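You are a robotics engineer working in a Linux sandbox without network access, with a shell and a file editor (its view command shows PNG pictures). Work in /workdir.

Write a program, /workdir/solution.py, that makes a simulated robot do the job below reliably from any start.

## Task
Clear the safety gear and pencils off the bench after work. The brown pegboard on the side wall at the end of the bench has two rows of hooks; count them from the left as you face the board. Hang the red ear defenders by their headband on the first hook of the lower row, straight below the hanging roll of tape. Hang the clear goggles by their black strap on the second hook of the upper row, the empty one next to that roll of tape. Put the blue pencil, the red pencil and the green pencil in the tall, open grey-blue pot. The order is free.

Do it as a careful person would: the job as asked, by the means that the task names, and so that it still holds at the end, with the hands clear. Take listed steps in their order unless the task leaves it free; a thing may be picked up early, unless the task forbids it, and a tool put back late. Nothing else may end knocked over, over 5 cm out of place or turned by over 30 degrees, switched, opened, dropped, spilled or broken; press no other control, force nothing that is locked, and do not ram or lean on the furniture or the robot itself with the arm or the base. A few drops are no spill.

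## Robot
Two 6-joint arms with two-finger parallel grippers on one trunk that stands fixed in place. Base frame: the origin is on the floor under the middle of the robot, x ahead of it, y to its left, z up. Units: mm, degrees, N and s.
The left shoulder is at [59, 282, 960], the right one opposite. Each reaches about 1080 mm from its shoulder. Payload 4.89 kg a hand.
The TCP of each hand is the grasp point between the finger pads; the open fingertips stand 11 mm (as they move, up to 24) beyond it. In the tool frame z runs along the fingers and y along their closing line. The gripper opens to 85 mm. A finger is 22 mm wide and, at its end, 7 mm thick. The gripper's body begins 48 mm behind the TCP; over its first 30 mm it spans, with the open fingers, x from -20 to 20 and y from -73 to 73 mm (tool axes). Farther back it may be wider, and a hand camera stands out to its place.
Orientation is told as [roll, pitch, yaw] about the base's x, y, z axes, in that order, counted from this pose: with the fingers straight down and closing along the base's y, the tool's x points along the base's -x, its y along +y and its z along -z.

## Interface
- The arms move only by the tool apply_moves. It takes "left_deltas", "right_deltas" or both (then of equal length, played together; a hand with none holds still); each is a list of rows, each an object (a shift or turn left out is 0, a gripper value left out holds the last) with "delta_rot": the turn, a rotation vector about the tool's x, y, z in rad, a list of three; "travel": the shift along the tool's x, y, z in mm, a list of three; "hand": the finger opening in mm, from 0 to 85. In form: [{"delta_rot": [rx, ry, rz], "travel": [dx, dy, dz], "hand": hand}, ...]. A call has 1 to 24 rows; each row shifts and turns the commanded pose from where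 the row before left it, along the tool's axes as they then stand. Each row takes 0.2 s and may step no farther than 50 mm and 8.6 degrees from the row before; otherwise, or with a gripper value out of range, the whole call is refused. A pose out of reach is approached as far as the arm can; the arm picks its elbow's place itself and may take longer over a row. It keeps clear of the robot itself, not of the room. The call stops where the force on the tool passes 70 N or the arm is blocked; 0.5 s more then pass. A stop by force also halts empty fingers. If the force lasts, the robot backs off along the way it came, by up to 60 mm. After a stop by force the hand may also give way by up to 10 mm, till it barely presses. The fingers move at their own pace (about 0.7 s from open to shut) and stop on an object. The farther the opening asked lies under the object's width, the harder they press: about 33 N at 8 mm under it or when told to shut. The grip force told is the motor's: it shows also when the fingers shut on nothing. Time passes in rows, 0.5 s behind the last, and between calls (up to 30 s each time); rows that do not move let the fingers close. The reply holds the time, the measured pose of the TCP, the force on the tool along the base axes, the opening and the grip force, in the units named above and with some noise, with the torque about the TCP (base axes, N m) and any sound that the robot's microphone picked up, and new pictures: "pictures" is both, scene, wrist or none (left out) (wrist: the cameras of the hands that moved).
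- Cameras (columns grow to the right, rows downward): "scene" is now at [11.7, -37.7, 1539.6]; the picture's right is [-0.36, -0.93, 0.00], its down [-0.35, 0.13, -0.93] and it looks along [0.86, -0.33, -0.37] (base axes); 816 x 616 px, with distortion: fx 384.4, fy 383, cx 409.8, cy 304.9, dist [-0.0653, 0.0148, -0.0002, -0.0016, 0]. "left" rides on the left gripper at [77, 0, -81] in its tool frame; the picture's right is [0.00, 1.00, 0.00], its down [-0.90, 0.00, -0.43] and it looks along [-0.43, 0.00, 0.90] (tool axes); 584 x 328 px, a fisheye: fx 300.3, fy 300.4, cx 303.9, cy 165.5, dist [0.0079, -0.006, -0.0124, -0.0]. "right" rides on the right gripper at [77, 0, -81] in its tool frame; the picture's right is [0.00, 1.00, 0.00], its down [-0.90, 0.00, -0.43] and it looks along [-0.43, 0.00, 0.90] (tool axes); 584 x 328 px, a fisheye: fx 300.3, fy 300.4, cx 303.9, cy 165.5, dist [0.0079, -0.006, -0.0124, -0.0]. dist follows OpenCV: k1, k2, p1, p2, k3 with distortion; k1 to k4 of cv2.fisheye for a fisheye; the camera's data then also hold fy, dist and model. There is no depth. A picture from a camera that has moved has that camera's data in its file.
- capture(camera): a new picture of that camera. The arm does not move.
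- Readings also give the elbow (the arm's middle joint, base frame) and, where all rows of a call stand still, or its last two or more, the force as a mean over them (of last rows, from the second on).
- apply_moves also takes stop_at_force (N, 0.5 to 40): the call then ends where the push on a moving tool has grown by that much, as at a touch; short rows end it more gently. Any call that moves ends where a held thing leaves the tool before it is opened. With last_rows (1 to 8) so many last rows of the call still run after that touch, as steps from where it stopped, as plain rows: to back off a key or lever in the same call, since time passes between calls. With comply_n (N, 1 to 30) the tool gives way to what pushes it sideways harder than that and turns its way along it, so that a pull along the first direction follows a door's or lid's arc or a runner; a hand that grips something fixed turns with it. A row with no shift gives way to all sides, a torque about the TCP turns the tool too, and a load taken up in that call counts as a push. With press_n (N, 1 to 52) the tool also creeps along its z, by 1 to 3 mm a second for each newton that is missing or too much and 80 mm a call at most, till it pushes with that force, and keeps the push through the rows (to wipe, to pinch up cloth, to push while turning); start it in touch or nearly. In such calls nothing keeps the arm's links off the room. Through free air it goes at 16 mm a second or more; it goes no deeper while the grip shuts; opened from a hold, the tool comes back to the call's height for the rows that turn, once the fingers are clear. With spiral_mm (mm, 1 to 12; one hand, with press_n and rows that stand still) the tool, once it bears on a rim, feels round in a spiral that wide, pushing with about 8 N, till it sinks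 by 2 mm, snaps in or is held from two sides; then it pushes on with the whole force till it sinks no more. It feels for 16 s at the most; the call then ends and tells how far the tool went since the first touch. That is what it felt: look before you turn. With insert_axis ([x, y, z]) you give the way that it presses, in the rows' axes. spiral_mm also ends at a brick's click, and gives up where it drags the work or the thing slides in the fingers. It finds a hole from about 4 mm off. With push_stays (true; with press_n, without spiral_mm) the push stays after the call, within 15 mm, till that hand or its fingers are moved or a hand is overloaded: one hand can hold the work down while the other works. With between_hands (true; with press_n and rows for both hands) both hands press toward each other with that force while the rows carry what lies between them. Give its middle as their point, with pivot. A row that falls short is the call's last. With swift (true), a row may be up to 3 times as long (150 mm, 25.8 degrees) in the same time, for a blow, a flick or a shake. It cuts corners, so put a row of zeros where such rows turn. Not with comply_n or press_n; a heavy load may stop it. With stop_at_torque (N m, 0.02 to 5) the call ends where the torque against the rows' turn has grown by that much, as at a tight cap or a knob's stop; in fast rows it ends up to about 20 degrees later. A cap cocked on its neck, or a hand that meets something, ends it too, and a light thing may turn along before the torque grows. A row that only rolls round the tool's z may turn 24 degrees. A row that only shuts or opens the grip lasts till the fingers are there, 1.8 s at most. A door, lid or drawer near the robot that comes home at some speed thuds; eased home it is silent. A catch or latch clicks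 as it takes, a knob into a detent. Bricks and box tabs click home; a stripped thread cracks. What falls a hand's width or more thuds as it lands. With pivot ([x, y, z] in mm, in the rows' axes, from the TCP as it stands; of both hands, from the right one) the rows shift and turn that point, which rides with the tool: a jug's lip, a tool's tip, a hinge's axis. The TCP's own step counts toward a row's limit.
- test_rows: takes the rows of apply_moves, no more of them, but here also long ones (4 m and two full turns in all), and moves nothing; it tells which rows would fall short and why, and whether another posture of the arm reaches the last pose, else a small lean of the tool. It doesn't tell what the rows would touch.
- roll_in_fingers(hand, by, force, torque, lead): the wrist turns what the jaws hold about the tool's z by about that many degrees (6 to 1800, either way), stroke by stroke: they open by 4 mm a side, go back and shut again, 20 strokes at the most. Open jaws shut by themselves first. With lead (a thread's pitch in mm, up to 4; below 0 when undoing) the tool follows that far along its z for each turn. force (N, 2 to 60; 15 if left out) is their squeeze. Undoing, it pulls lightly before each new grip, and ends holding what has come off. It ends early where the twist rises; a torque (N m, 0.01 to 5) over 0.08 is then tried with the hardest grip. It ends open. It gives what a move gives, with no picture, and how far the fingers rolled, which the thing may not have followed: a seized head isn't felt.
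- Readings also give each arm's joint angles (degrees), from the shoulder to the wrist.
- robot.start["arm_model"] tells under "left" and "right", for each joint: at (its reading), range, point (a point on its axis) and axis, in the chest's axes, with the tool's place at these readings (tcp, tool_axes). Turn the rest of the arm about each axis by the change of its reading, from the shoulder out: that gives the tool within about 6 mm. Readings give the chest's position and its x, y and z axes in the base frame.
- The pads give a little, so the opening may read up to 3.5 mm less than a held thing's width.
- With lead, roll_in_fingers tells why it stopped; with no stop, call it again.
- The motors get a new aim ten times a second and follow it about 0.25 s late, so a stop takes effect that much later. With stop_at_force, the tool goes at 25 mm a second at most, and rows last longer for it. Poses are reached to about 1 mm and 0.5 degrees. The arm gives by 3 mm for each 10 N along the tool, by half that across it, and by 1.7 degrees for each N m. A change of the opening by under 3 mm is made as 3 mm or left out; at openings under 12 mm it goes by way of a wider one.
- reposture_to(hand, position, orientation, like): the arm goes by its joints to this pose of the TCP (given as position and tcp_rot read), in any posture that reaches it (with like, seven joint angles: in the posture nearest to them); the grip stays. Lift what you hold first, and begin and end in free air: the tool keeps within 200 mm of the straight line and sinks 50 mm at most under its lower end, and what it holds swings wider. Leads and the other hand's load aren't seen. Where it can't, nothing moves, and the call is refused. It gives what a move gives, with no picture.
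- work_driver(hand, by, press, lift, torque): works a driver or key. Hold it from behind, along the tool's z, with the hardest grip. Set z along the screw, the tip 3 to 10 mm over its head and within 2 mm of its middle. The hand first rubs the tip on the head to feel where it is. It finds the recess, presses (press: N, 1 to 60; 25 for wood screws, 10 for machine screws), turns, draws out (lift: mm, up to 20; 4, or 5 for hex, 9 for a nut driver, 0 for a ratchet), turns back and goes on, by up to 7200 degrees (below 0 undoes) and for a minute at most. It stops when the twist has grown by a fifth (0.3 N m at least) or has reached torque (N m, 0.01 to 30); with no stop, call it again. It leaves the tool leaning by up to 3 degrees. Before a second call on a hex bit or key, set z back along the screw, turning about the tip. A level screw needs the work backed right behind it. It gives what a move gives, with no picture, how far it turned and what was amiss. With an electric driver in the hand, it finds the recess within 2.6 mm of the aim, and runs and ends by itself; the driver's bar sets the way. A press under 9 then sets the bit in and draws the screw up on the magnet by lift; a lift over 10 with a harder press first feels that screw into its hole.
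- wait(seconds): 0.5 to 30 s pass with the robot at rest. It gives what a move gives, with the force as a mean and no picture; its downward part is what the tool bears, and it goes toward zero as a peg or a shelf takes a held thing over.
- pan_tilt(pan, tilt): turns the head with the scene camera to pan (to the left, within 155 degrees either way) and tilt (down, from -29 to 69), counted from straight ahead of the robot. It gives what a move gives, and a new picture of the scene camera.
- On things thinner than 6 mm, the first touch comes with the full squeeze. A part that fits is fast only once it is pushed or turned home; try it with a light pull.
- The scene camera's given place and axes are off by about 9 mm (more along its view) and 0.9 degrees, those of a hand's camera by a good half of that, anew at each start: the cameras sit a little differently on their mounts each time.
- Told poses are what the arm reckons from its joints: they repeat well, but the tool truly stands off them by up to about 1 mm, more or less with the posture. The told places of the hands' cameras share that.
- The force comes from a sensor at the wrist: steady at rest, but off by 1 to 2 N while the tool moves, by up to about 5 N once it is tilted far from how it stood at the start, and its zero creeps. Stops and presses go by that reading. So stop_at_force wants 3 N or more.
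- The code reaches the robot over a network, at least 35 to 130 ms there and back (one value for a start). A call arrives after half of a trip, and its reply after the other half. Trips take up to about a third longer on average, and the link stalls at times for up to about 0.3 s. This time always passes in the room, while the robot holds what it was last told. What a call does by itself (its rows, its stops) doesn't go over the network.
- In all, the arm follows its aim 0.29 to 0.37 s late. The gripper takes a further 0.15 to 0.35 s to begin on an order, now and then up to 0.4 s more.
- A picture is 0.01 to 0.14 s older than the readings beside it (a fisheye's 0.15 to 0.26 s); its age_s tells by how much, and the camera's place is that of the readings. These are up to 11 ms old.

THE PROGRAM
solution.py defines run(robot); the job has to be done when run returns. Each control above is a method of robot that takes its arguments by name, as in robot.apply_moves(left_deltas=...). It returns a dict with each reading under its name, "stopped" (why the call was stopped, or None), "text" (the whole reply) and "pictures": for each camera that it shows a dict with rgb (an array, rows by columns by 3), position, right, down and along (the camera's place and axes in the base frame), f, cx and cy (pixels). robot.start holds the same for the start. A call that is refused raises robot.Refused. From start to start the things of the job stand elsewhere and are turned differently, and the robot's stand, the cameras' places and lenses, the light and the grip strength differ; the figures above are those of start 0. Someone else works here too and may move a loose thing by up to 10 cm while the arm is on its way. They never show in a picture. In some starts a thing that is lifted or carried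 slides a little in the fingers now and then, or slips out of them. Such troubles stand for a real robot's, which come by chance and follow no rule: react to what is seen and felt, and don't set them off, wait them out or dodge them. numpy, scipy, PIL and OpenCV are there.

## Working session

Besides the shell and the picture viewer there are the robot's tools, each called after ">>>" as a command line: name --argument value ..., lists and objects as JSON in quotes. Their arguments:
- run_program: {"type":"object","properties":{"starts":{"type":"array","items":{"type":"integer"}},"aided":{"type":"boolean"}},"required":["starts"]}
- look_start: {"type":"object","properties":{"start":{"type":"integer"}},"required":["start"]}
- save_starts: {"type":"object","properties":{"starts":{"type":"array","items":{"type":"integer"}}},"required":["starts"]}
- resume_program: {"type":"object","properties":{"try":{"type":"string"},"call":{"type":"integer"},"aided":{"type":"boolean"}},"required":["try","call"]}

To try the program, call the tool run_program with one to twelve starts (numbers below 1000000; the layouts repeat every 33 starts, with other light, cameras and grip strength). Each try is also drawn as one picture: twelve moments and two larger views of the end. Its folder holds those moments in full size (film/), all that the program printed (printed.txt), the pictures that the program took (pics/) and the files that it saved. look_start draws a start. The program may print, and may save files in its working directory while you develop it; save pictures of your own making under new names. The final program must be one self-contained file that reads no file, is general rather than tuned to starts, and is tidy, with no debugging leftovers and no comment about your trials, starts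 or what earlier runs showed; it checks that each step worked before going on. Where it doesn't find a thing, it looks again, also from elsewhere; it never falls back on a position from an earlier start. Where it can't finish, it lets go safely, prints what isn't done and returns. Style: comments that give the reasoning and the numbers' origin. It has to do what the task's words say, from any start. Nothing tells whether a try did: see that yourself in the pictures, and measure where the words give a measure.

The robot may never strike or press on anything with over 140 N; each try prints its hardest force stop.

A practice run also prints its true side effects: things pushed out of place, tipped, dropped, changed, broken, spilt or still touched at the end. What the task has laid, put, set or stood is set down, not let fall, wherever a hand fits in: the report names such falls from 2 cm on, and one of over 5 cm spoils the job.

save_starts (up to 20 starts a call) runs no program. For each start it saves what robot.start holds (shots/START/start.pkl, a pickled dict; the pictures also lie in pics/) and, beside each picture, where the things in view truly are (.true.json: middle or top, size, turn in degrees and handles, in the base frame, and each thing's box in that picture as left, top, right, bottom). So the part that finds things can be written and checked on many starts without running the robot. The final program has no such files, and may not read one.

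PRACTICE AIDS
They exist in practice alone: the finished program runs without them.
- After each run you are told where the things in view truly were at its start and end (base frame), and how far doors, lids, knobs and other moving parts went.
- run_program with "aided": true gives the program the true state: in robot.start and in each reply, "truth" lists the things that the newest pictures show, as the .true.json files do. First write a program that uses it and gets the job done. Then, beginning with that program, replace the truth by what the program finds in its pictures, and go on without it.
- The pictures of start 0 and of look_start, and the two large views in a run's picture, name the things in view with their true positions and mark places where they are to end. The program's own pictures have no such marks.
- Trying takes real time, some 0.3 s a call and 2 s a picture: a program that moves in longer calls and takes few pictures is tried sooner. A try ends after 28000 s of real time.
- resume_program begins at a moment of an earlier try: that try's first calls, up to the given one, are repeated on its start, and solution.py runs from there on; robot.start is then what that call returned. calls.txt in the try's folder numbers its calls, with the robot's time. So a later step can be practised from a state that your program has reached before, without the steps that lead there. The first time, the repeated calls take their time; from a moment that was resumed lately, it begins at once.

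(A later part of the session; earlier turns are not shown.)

View /workdir/pics/s.png

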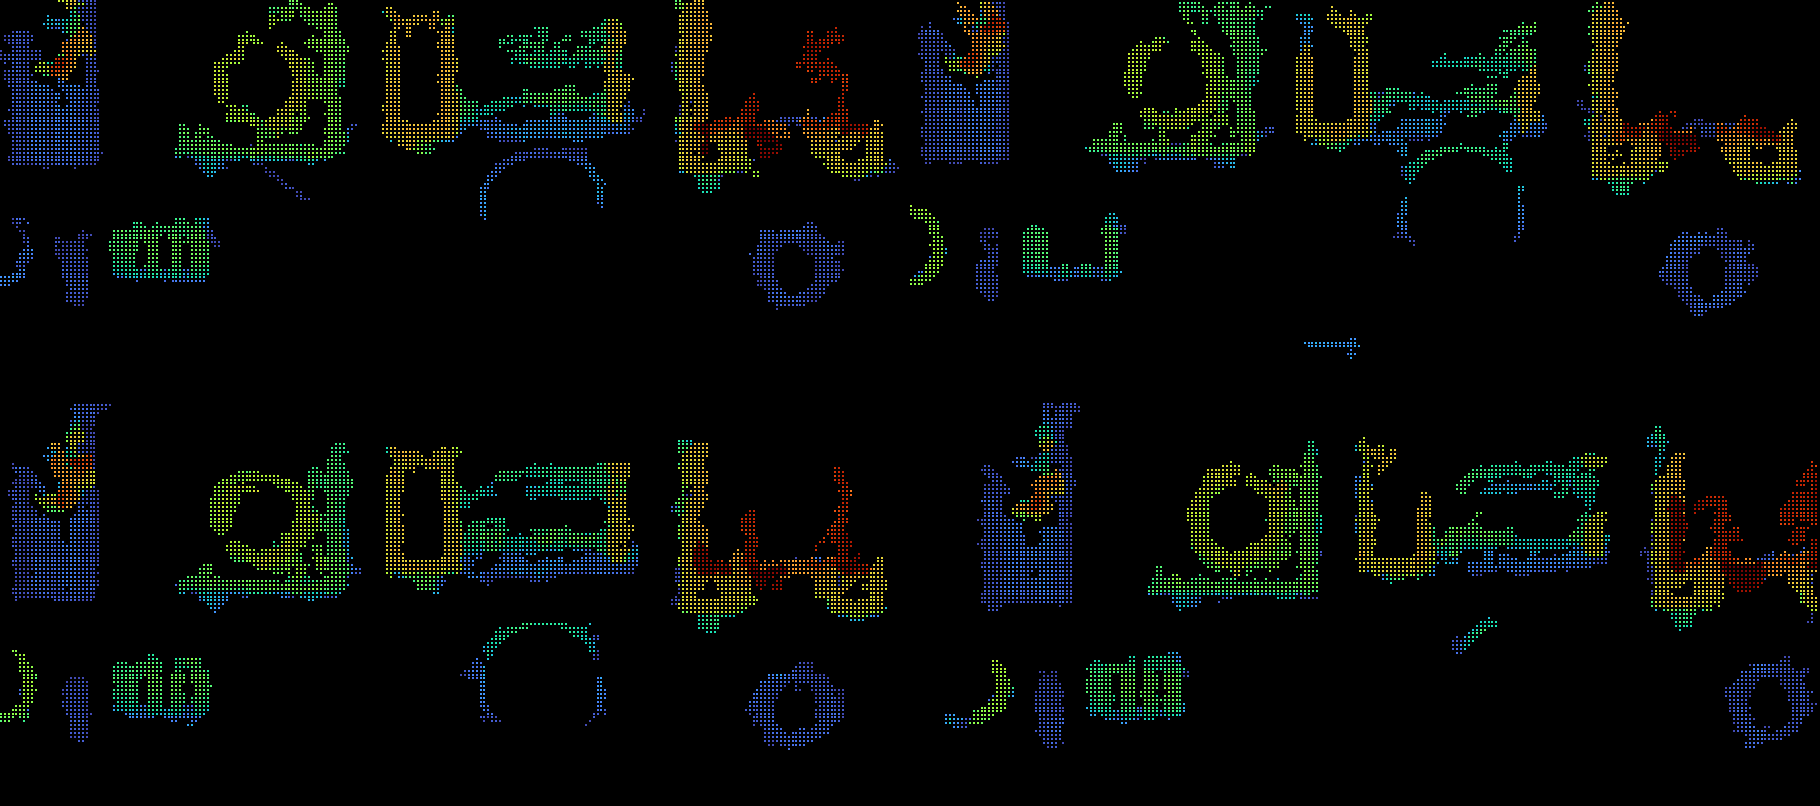

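```bash
cd /workdir && ls src dev && cat src/a_base.py
```

```text
dev:
X.pkl
ba.py
cam.py
collect.py
core0.py
env.py
fing.py
obst10.pkl
obst25.pkl
obst27.pkl
obst30.pkl
shape.py
shape2.py
sheet.py
st.py
t1.py
t10.py
t11.py
t2.py
t3.py
t4.py
t5.py
t6.py
t7.py
t8.py
t9.py
x1.py
x2.py

src:
a_base.py
b_map.py
c_board.py
d_things.py
e_arm.py
"""Hang the ear defenders and the goggles on the pegboard; stand three pencils in the pot.

Plan: calibrate both hand cameras on their own fingertips, map the bench by stereo, find the two
hooks, then pick and place one thing at a time. Each thing is found again just before it is
gripped, each placing is felt and then looked at, and what failed is tried again.
Units: mm, degrees and N, in the base frame unless said otherwise.
"""
import itertools
from collections import namedtuple

import cv2
import numpy as np
from scipy import ndimage
from scipy.optimize import minimize
from scipy.spatial import ConvexHull, cKDTree
from scipy.spatial.transform import Rotation

X, Y, Z = np.eye(3)


class Failed(Exception):
    """A step did not work; the text tells which."""


# ---------------------------------------------------------------- geometry

def unit(v):
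    v = np.asarray(v, float)
    return v / np.linalg.norm(v, axis=-1, keepdims=True)


def turn(axis, degrees):
    return cv2.Rodrigues(unit(axis) * np.radians(degrees))[0]


def heading(azimuth, elevation=0.0):
    a, e = np.radians([azimuth, elevation])
    return np.array([np.cos(a) * np.cos(e), np.sin(a) * np.cos(e), np.sin(e)])


def axes_from(z, x):
    """Right-handed axes (columns) with this z, and their x as near to the given x as can be."""
    z = unit(z)
    x = unit(x - z * (x @ z))
    return np.column_stack([x, np.cross(z, x), z])


def grid(*ranges):
    return np.stack(np.meshgrid(*ranges, indexing="ij"), -1).reshape(-1, len(ranges)).astype(float)


def maximise(score, start, steps):
    """Local search from start; steps give the scale of each variable."""
    start = np.asarray(start, float)
    simplex = np.vstack([np.zeros(len(start)), np.eye(len(start))])
    found = minimize(lambda v: -score(start + v * steps), simplex[0], method="Nelder-Mead",
                     options=dict(initial_simplex=simplex, xatol=0.03, fatol=1e-4))
    return start + found.x * steps, -found.fun


class Pose:
    """A place p and axes R (columns). pose(points) maps from its frame; a * b chains two."""

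    def __init__(self, p, R):
        self.p, self.R = np.asarray(p, float), np.asarray(R, float)

    def __call__(self, points):
        return np.asarray(points, float) @ self.R.T + self.p

    def __mul__(self, other):
        return Pose(self(other.p), self.R @ other.R)

    def inverse(self):
        return Pose(-self.R.T @ self.p, self.R.T)

    def shifted(self, by):
        return Pose(self.p + by, self.R)

    def nudged(self, change):
        """Shifted along, then turned about, its own axes: six numbers."""
        return self * Pose(change[:3], cv2.Rodrigues(np.radians(change[3:]))[0])

    def gap(self, other):
        """Distance and angle to another pose."""
        cosine = (np.trace(self.R.T @ other.R) - 1) / 2
        return np.linalg.norm(self.p - other.p), np.degrees(np.arccos(np.clip(cosine, -1, 1)))

    def toward(self, other, share):
        swing = Rotation.from_matrix(self.R.T @ other.R).as_rotvec()
        return Pose(self.p + share * (other.p - self.p), self.R @ cv2.Rodrigues(swing * share)[0])


DOWN = np.diag([-1.0, 1.0, -1.0])    # tool axes at roll = pitch = yaw = 0
# The hand camera in the tool frame (robot's data); its axes are the picture's right, down, along.
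HAND_CAMERA = Pose([77, 0, -81], axes_from([-0.43, 0, 0.90], Y))


def aim_camera(eye, along, top):
    """The tool pose that puts its camera at eye, looking along, the picture's top toward top."""
    return Pose(eye, axes_from(along, np.cross(along, top))) * HAND_CAMERA.inverse()


# ---------------------------------------------------------------- gripper shape

PAD_HALF = 11.0    # a finger is 22 mm wide


def tip_reach(opening):
    """The fingertips swing on an arc: 11 mm beyond the TCP when open, 24 mm when shut."""
    return 24.0 - 13.0 * (max(opening - 10.0, 0.0) / 75.0) ** 2


def finger_boxes(opening):
    """Boxes (low corner, high corner; tool frame) round pad, finger back and links of each side."""
    inner, tip = opening / 2, tip_reach(opening)
    boxes = [((-PAD_HALF, inner, tip - 38), (PAD_HALF, inner + 8, tip)),
             ((-8, inner, tip - 38), (8, inner + 15, tip - 10)),
             ((-15, inner, -48), (15, inner + 28, tip - 38)),
             ((-20, 0, -78), (20, 63 + opening / 8.5, -48))]
    boxes = np.array(boxes, float)
    return np.vstack([boxes, boxes * [1, -1, 1]])


# Behind the palm, from pictures: the round wrist (three boxes), a housing and the camera's stalk.
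WRIST_BOXES = np.array([((-39, -20, -242), (39, 20, -78)), ((-20, -39, -242), (20, 39, -78)),
                        ((-31, -31, -242), (31, 31, -78)), ((-62, -18, -115), (-30, 18, -78)),
                        ((35, -16, -116), (100, 16, -72))], float)


def hand_boxes(opening):
    return np.vstack([finger_boxes(opening), WRIST_BOXES])


def box_corners(boxes):
    """The eight corners of each box, in one list."""
    low, high = np.reshape(boxes, (-1, 2, 1, 3)).swapaxes(0, 1)
    return (low + (high - low) * grid([0, 1], [0, 1], [0, 1])).reshape(-1, 3)


def hand_gap(points, tool, opening, far=40.0):
    """The least distance, up to far, from the points to the hand; below 0 if one is inside it."""
    boxes, local = hand_boxes(opening), tool.inverse()(points)
    local = local[((local > boxes.min((0, 1)) - far) & (local < boxes.max((0, 1)) + far)).all(1)]
    beyond = np.abs(local[:, None] - boxes.mean(1)) - np.ptp(boxes, axis=1) / 2
    return (np.linalg.norm(np.maximum(beyond, 0), axis=2) + np.minimum(beyond.max(2), 0)).min(initial=far)


# ---------------------------------------------------------------- cameras

class View:
    """A picture with its camera. mount corrects the told place; tool and opening mask the fingers."""

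    def __init__(self, picture, mount=np.zeros(6), tool=None, opening=None):
        self.rgb = np.asarray(picture["rgb"], np.float32)
        axes = np.column_stack([picture["right"], picture["down"], picture["along"]])
        self.told = Pose(picture["position"], Rotation.from_matrix(axes).as_matrix())
        self.pose, self.tool = self.told.nudged(mount), tool
        self.K = np.array([[picture["f"], 0, picture["cx"]], [0, picture["fy"], picture["cy"]],
                           [0, 0, 1.0]])
        self.dist, self.fisheye = np.asarray(picture["dist"], float), picture["model"] == "fisheye"
        # Log brightness: its differences do not depend on the exposure.
        self.shade = np.log(self.rgb.max(2) + 10)
        self.open = np.ones(self.shade.shape, np.uint8)
        if self.fisheye:    # the lens's image circle ends a little over one focal length out
            self.open[:] = 0
            cv2.circle(self.open, (int(picture["cx"]), int(picture["cy"])), int(picture["f"]), 1, -1)
        if tool is not None:
            for box in finger_boxes(opening):
                self.hide(tool(box_corners(box)))

    def hide(self, corners):
        """Marks what a convex body covers, and 3 px round it, as not to be used."""
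        hull = cv2.convexHull(np.round(self.project(corners)).astype(np.int32))
        cv2.fillConvexPoly(self.open, hull, 0)
        cv2.polylines(self.open, [hull], True, 0, 6)

    def project(self, points, pose=None):
        pose, d = pose or self.pose, self.dist
        x, y, z = np.moveaxis((points - pose.p) @ pose.R, -1, 0)
        if self.fisheye:
            r = np.hypot(x, y) + 1e-9
            t = np.minimum(np.arctan2(r, z), 1.4)
            t2 = t * t
            k = t * (1 + t2 * (d[0] + t2 * (d[1] + t2 * (d[2] + t2 * d[3])))) / r
            x, y = x * k, y * k
        else:
            x, y = x / np.maximum(z, 1), y / np.maximum(z, 1)
            r2 = x * x + y * y
            k = 1 + r2 * (d[0] + r2 * (d[1] + r2 * d[4]))
            x, y = (x * k + 2 * d[2] * x * y + d[3] * (r2 + 2 * x * x),
                    y * k + 2 * d[3] * x * y + d[2] * (r2 + 2 * y * y))
        return np.stack([self.K[0, 0] * x + self.K[0, 2], self.K[1, 1] * y + self.K[1, 2]], -1)

    def rays(self, pixels):
        undistort = cv2.fisheye.undistortPoints if self.fisheye else cv2.undistortPoints
        flat = undistort(np.asarray(pixels, float).reshape(-1, 1, 2), self.K, self.dist)[:, 0]
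        return unit(np.column_stack([flat, np.ones(len(flat))]) @ self.pose.R.T)

    def on_plane(self, pixels, point, normal):
        rays = self.rays(pixels)
        return self.pose.p + rays * ((point - self.pose.p) @ normal / (rays @ normal))[:, None]

    def sees(self, pixels):
        return sample(self.open, pixels, cv2.BORDER_CONSTANT) > 0


def sample(image, pixels, border=cv2.BORDER_REPLICATE):
    """The image at pixel places of any shape (laid out in rows, as cv2.remap wants them)."""
    shape, count = pixels.shape[:-1], pixels[..., 0].size
    rows = np.zeros((-(-count // 256) * 256, 2), np.float32)
    rows[:count] = pixels.reshape(-1, 2)
    values = cv2.remap(image, rows.reshape(-1, 256, 2), None, cv2.INTER_LINEAR, borderMode=border)
    return values.reshape((-1,) + image.shape[2:])[:count].reshape(shape + image.shape[2:])


def blur(image, sigma):
    return cv2.GaussianBlur(image, (0, 0), sigma)


def normals_of(tangents):
    return unit(tangents + 1e-9)[..., ::-1] * [1, -1]


# Straight pieces of one fully open finger's outline as its camera sees it (tool frame): the pad's
# end, its far edge, the finger's back, the tip and the knuckle.
FINGER_EDGES = np.array([[(8, 42.6, 11.3), (-6, 42.6, 11.3)], [(-10.2, 42.6, 4), (-10.2, 42.6, -23)],
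                         [(6.5, 57, -2), (6.5, 57, -19)], [(11, 46, 10), (11, 43, 10)],
                         [(13.5, 52, -28), (13.5, 55, -30)]])


def calibrate(views):
    """How a hand camera sits off its told place, from the dark open fingers against the room.

    Shift and roll are found. What is left, about 0.5 degrees of tilt, is then nil at the
    fingertips and 1 mm at twice their distance.
    """
    view = views[0]
    shade = np.log(np.mean([v.rgb.mean(2) for v in views], 0) + 10)
    share = np.linspace(0, 1, 6)[:, None, None]
    ends = [(FINGER_EDGES[:, 0] * (1 - s) + FINGER_EDGES[:, 1] * s).reshape(-1, 3)
            for s in (share, share + 0.01)]
    points, ahead = (np.vstack([e, e * [1, -1, 1]]) for e in ends)
    inside = view.tool(np.sign(points) * [0, 45, 0] - 12 * Z)
    points, pixels = view.tool(points), view.project(view.tool(points))
    out = normals_of(view.project(view.tool(ahead)) - pixels)
    out *= np.sign(((pixels - view.project(inside)) * out).sum(1))[:, None]

    def contrast(image, at, reach):
        return np.tanh(2 * (sample(image, at + reach * out) - sample(image, at - reach * out))).mean(-1)

    # Three times the stated error: 12 mm across the view, more along it.
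    shifts = grid(np.arange(-12, 13), np.arange(-12, 13), np.arange(-20, 21, 2))
    rough = contrast(blur(shade, 1.5), view.project(points - (shifts @ view.told.R.T)[:, None]), 2.5)
    sharp = blur(shade, 0.8)

    def mount(v):
        return np.r_[v[:3], 0, 0, v[3]]

    best, _ = maximise(lambda v: contrast(sharp, view.project(points, view.told.nudged(mount(v))), 1.0),
                       np.r_[shifts[rough.argmax()], 0], np.array([0.7, 0.7, 1.5, 0.5]))
    return mount(best)
```

```bash
cd /workdir && cat src/b_map.py src/c_board.py
```

```text
# ---------------------------------------------------------------- stereo map of the bench

def stereo_points(views):
    """3-D points on edges and texture, from views that differ only by shifts across their axis.

    All are redrawn as pinhole pictures with the same axes; a depth is then a plain shift between
    two of them, and the depth at which the neighbours match best is taken.
    """
    R, focal, (width, height) = views[0].pose.R, 290.0, (600, 370)
    rows, cols = np.mgrid[:height, :width]
    centre = np.array([width / 2, height / 2 + 10])
    rays = np.dstack([(cols - centre[0]) / focal, (rows - centre[1]) / focal, np.ones(rows.shape)]) @ R.T
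    window, flat = (7, 7), []
    for view in views:
        pixels = view.project(view.pose.p + rays)
        image = blur(sample(np.log(view.rgb.mean(2) + 20), pixels), 0.8)
        image -= blur(image, 3)
        # Contrast is levelled, down to a floor of 2 % that keeps the grain from matching.
        image /= np.sqrt(cv2.blur(image * image, window) + 0.02 ** 2)
        flat.append(image * cv2.erode(view.sees(pixels).astype(np.uint8), np.ones((5, 5))))
    energy = [np.sqrt(cv2.blur(image * image, window) + 0.03) for image in flat]
    nearness = np.linspace(1 / 800, 1 / 330, 100)    # about a pixel a step at the longest baseline
    clouds = []
    for ref, view in enumerate(views):
        offsets = [(view.pose.p - other.pose.p) @ R for other in views]
        neighbours = np.argsort(np.linalg.norm(offsets, axis=1))[1:5]
        match = np.empty((len(nearness), height, width), np.float32)
        for k, near in enumerate(nearness):
            scores = []
            for i in neighbours:
                warp = np.column_stack([np.eye(2), -focal * near * offsets[i][:2]])
                image = cv2.warpAffine(flat[i], warp, (width, height))
                scale = cv2.warpAffine(energy[i], warp, (width, height), borderValue=1)
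                scores.append(cv2.blur(flat[ref] * image, window) / (scale * energy[ref]))
            # The worst neighbour is left out: the point may be hidden from it.
            mean = (sum(scores) - np.minimum.reduce(scores)) / (len(scores) - 1)
            match[k] = 0.7 * mean + 0.3 * cv2.blur(mean, (15, 15))
        best, top = match.argmax(0), match.max(0)
        inner = np.clip(best, 1, len(nearness) - 2)
        before, after = match[inner - 1, rows, cols], match[inner + 1, rows, cols]
        fine = inner + np.clip((after - before) / (2 * (2 * top - before - after) + 1e-6), -1, 1)
        match[np.abs(np.arange(len(nearness))[:, None, None] - best) <= 4] = -1
        sure = (top > 0.42) & (top - match.max(0) > 0.06) & (np.abs(flat[ref]) > 0.4) & (best == inner)
        depth = 1 / np.interp(fine[sure], np.arange(len(nearness)), nearness)
        clouds.append(view.pose.p + rays[sure] * depth[:, None])
    # A point counts when two more views have found points of their own within 5 mm of it.
    trees = [cKDTree(cloud) for cloud in clouds]
    return np.vstack([cloud[sum(tree.query(cloud, k=2, distance_upper_bound=5)[0][:, 1] < 5
                                for tree in trees) >= 3] for cloud in clouds])


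def bench_height(points):
    """Stains, pencils and the bench's own edge make its top the commonest height."""
    counts, edges = np.histogram(points[:, 2], np.arange(600, 1100, 1.0))
    level = edges[ndimage.gaussian_filter1d(counts.astype(float), 2).argmax()] + 0.5
    return float(np.median(points[np.abs(points[:, 2] - level) < 4, 2]))



def standing_obstacles(points, bench, known):
    """What else stands on the bench, as columns of points 6 mm apart down to its top.

    known lists the point sets of the things that will move; whatever lies over them is dropped.
    So are false matches: clumps that are tiny, or small and afloat.
    """
    points = points[points[:, 2] > bench + 12]
    for shape in known:
        sides = ConvexHull(shape[:, :2]).equations
        points = points[(points[:, :2] @ sides[:, :2].T + sides[:, 2]).max(1) > 8]
    corner = np.r_[points[:, :2].min(0), bench]
    cells = np.unique(np.round((points - corner) / 6).astype(int), axis=0)
    filled = np.zeros(cells.max(0) + 1, bool)
    filled[tuple(cells.T)] = True
    labels, count = ndimage.label(filled, np.ones((3, 3, 3)))
    label = labels[tuple(cells.T)]
    size, lowest = np.bincount(label), ndimage.minimum(cells[:, 2], label, np.arange(count + 1))
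    filled[tuple(cells.T)] = ((size > 60) & (lowest < 6) | (size > 200))[label]
    solid = np.maximum.accumulate(filled[..., ::-1], axis=2)[..., ::-1]
    return corner + 6.0 * np.argwhere(solid & ~ndimage.binary_erosion(solid, iterations=2))

# ---------------------------------------------------------------- pegboard and hooks

def brown(view):
    red, green, blue = np.moveaxis(blur(view.rgb, 1.0) + 5, -1, 0)
    return ((red > 1.5 * blue) & (red > 1.15 * green) & (green > 1.1 * blue)).astype(np.float32)


def find_board(views):
    """The pegboard's frame: x to the right as one faces it, y into it, z up.

    It is the upright plane on which the holes that the first view shows fall on those of the
    others. Unequal baselines rule out the matches that are one hole off.
    """
    first, disc = views[0], np.ones((9, 9), np.uint8)
    inside = cv2.erode(cv2.morphologyEx(brown(first), cv2.MORPH_CLOSE, disc) * first.open, disc)
    count, labels, stats, _ = cv2.connectedComponentsWithStats(inside.astype(np.uint8))
    if count < 2 or stats[1:, 4].max() < 5000:
        raise Failed("no pegboard in view")
    pixels = np.argwhere(labels == 1 + stats[1:, 4].argmax())[::11, ::-1].astype(float)
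    rays = first.rays(pixels)
    middle = unit(rays.mean(0))

    def frame(v):
        into = heading(v[1])
        return Pose((first.pose.p + v[0] * middle), np.column_stack([np.cross(into, Z), into, Z]))

    def agreement(v, spots):
        board = frame(v)
        points = first.pose.p + rays * (v[0] * (middle @ board.R[:, 1]) / (rays @ board.R[:, 1]))[:, None]
        mine, total = sample(spots[0], pixels), 0.0
        for view, image in zip(views[1:], spots[1:]):
            at = view.project(points)
            other = sample(image, at) * view.sees(at)
            total += mine @ other / (np.linalg.norm(mine) * np.linalg.norm(other) + 1e-6)
        return total / (len(views) - 1)

    def holes(sigma):
        return [np.clip(blur(v.shade, sigma) - blur(v.shade, 3 * sigma), -0.1, 0.1) for v in views]

    rough, sharp = holes(2.0), holes(1.2)
    # The side wall is on the robot's right, at most 20 degrees off square.
    start = max(grid(np.arange(250, 800, 8), np.arange(-110, -69, 2)), key=lambda v: agreement(v, rough))
    best, score = maximise(lambda v: agreement(v, sharp), start, np.array([3, 1]))
    if score < 0.25:
        raise Failed("the pegboard's holes do not match between views")
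    return frame(best)


def find_tape(views, board):
    """The middle of the roll of tape (board frame): a pale ring, 76 and 112 mm across, round brown."""
    places = grid(np.arange(-450, 450, 4), [-25], np.arange(-350, 350, 4))
    angles = np.radians(np.arange(0, 360, 15))
    circle = np.column_stack([np.cos(angles), 0 * angles, np.sin(angles)])
    score = np.zeros(len(places))
    for view in views:
        image = blur(brown(view), 2)
        for radius, weight in ((12, 1.0), (47, -1.5), (75, 0.5)):
            at = view.project(board(places[:, None] + radius * circle))
            score += weight * np.where(view.sees(at), sample(image, at), 0.5).mean(1) / len(views)
    if score.max() < 0.5:
        raise Failed("no roll of tape on the pegboard")
    return places[score.argmax()] * [1, 0, 1]


class Hook:
    """A wire hook. Its frame is the board's, moved to where the stem would meet the board."""

    WIRE, BED = 2.3, 7.0    # the wire's radius; the height over the root at which a band comes to rest
    # Measured on pictures: the back wire's top, the root, the knee and the upturned tip's end.
    BACK, ROOT, KNEE, TIP = np.array([(0, -5, 16), (0, -5, 0), (0, -77, 2), (0, -85, 21)], float)
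    PLATE = np.array([16.5, 0, 13]), np.array([0, -2, 8])    # a double hook's: half size, middle

    def __init__(self, prongs):
        self.prongs, self.pose = prongs, None

    def wires(self):
        """Each straight piece as (start, end, whether it is the stem)."""
        return [(a + x * X, b + x * X, stem) for x in self.prongs for a, b, stem in
                ((self.ROOT, self.BACK, False), (self.ROOT, self.KNEE, True), (self.KNEE, self.TIP, False))]

    def points(self):
        return self.pose(np.vstack([np.linspace(a, b, 16) for a, b, _ in self.wires()]))

    def scores(self, views, images, board, places):
        """How well the hook fits at each place (board frame). The steel mirrors the room: upright
        parts are bluer than the board, while the stem mirrors the board and is browner still."""
        terms = []
        for view, (blue, tint) in zip(views, images):
            for a, b, stem in self.wires():
                at = view.project(board(places[:, None] + np.linspace(a, b, 10)[1:-1]))
                range_ = np.linalg.norm(board(places[0]) - view.pose.p)
                side = normals_of(at[:, -1:] - at[:, :1]) * max(2.5, 2 * self.WIRE * view.K[0, 0] / range_)
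                image = -tint if stem else blue
                ridge = sample(image, at) - (sample(image, at + side) + sample(image, at - side)) / 2
                terms.append((np.tanh(3 * ridge) * view.sees(at)).mean(1))
            if len(self.prongs) > 1:
                half, middle = self.PLATE
                rim = np.array([(i, 0, k) for i in (-1, -0.5, 0, 0.5, 1) for k in (-1, 0, 1)
                                if 1 in (abs(i), abs(k))])
                inner, outer = (view.project(board(places[:, None] + middle + rim * (half + d))) for d in (-2, 3))
                edge = np.tanh(3 * (sample(blue, inner) - sample(blue, outer))) * view.sees(inner)
                terms += [edge.mean(1)] * 2
        return np.mean(terms, 0)

    def find(self, views, board, low, high, step):
        """Searches between two corners (board frame), keeps the best place and tells its score."""
        images = [(blur(np.log(v.rgb[..., 2] + 10), 1.0),
                   blur(np.log((v.rgb[..., 2] + 10) / (v.rgb[..., 0] + 10)), 1.0)) for v in views]
        places = grid(*(np.arange(a, b + 0.1, step) for a, b in zip(low, high)))
        start = places[self.scores(views, images, board, places).argmax()]
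        best, score = maximise(lambda v: self.scores(views, images, board, v[None])[0], start, np.ones(3))
        self.pose = Pose(board(best), board.R)
        return score
```

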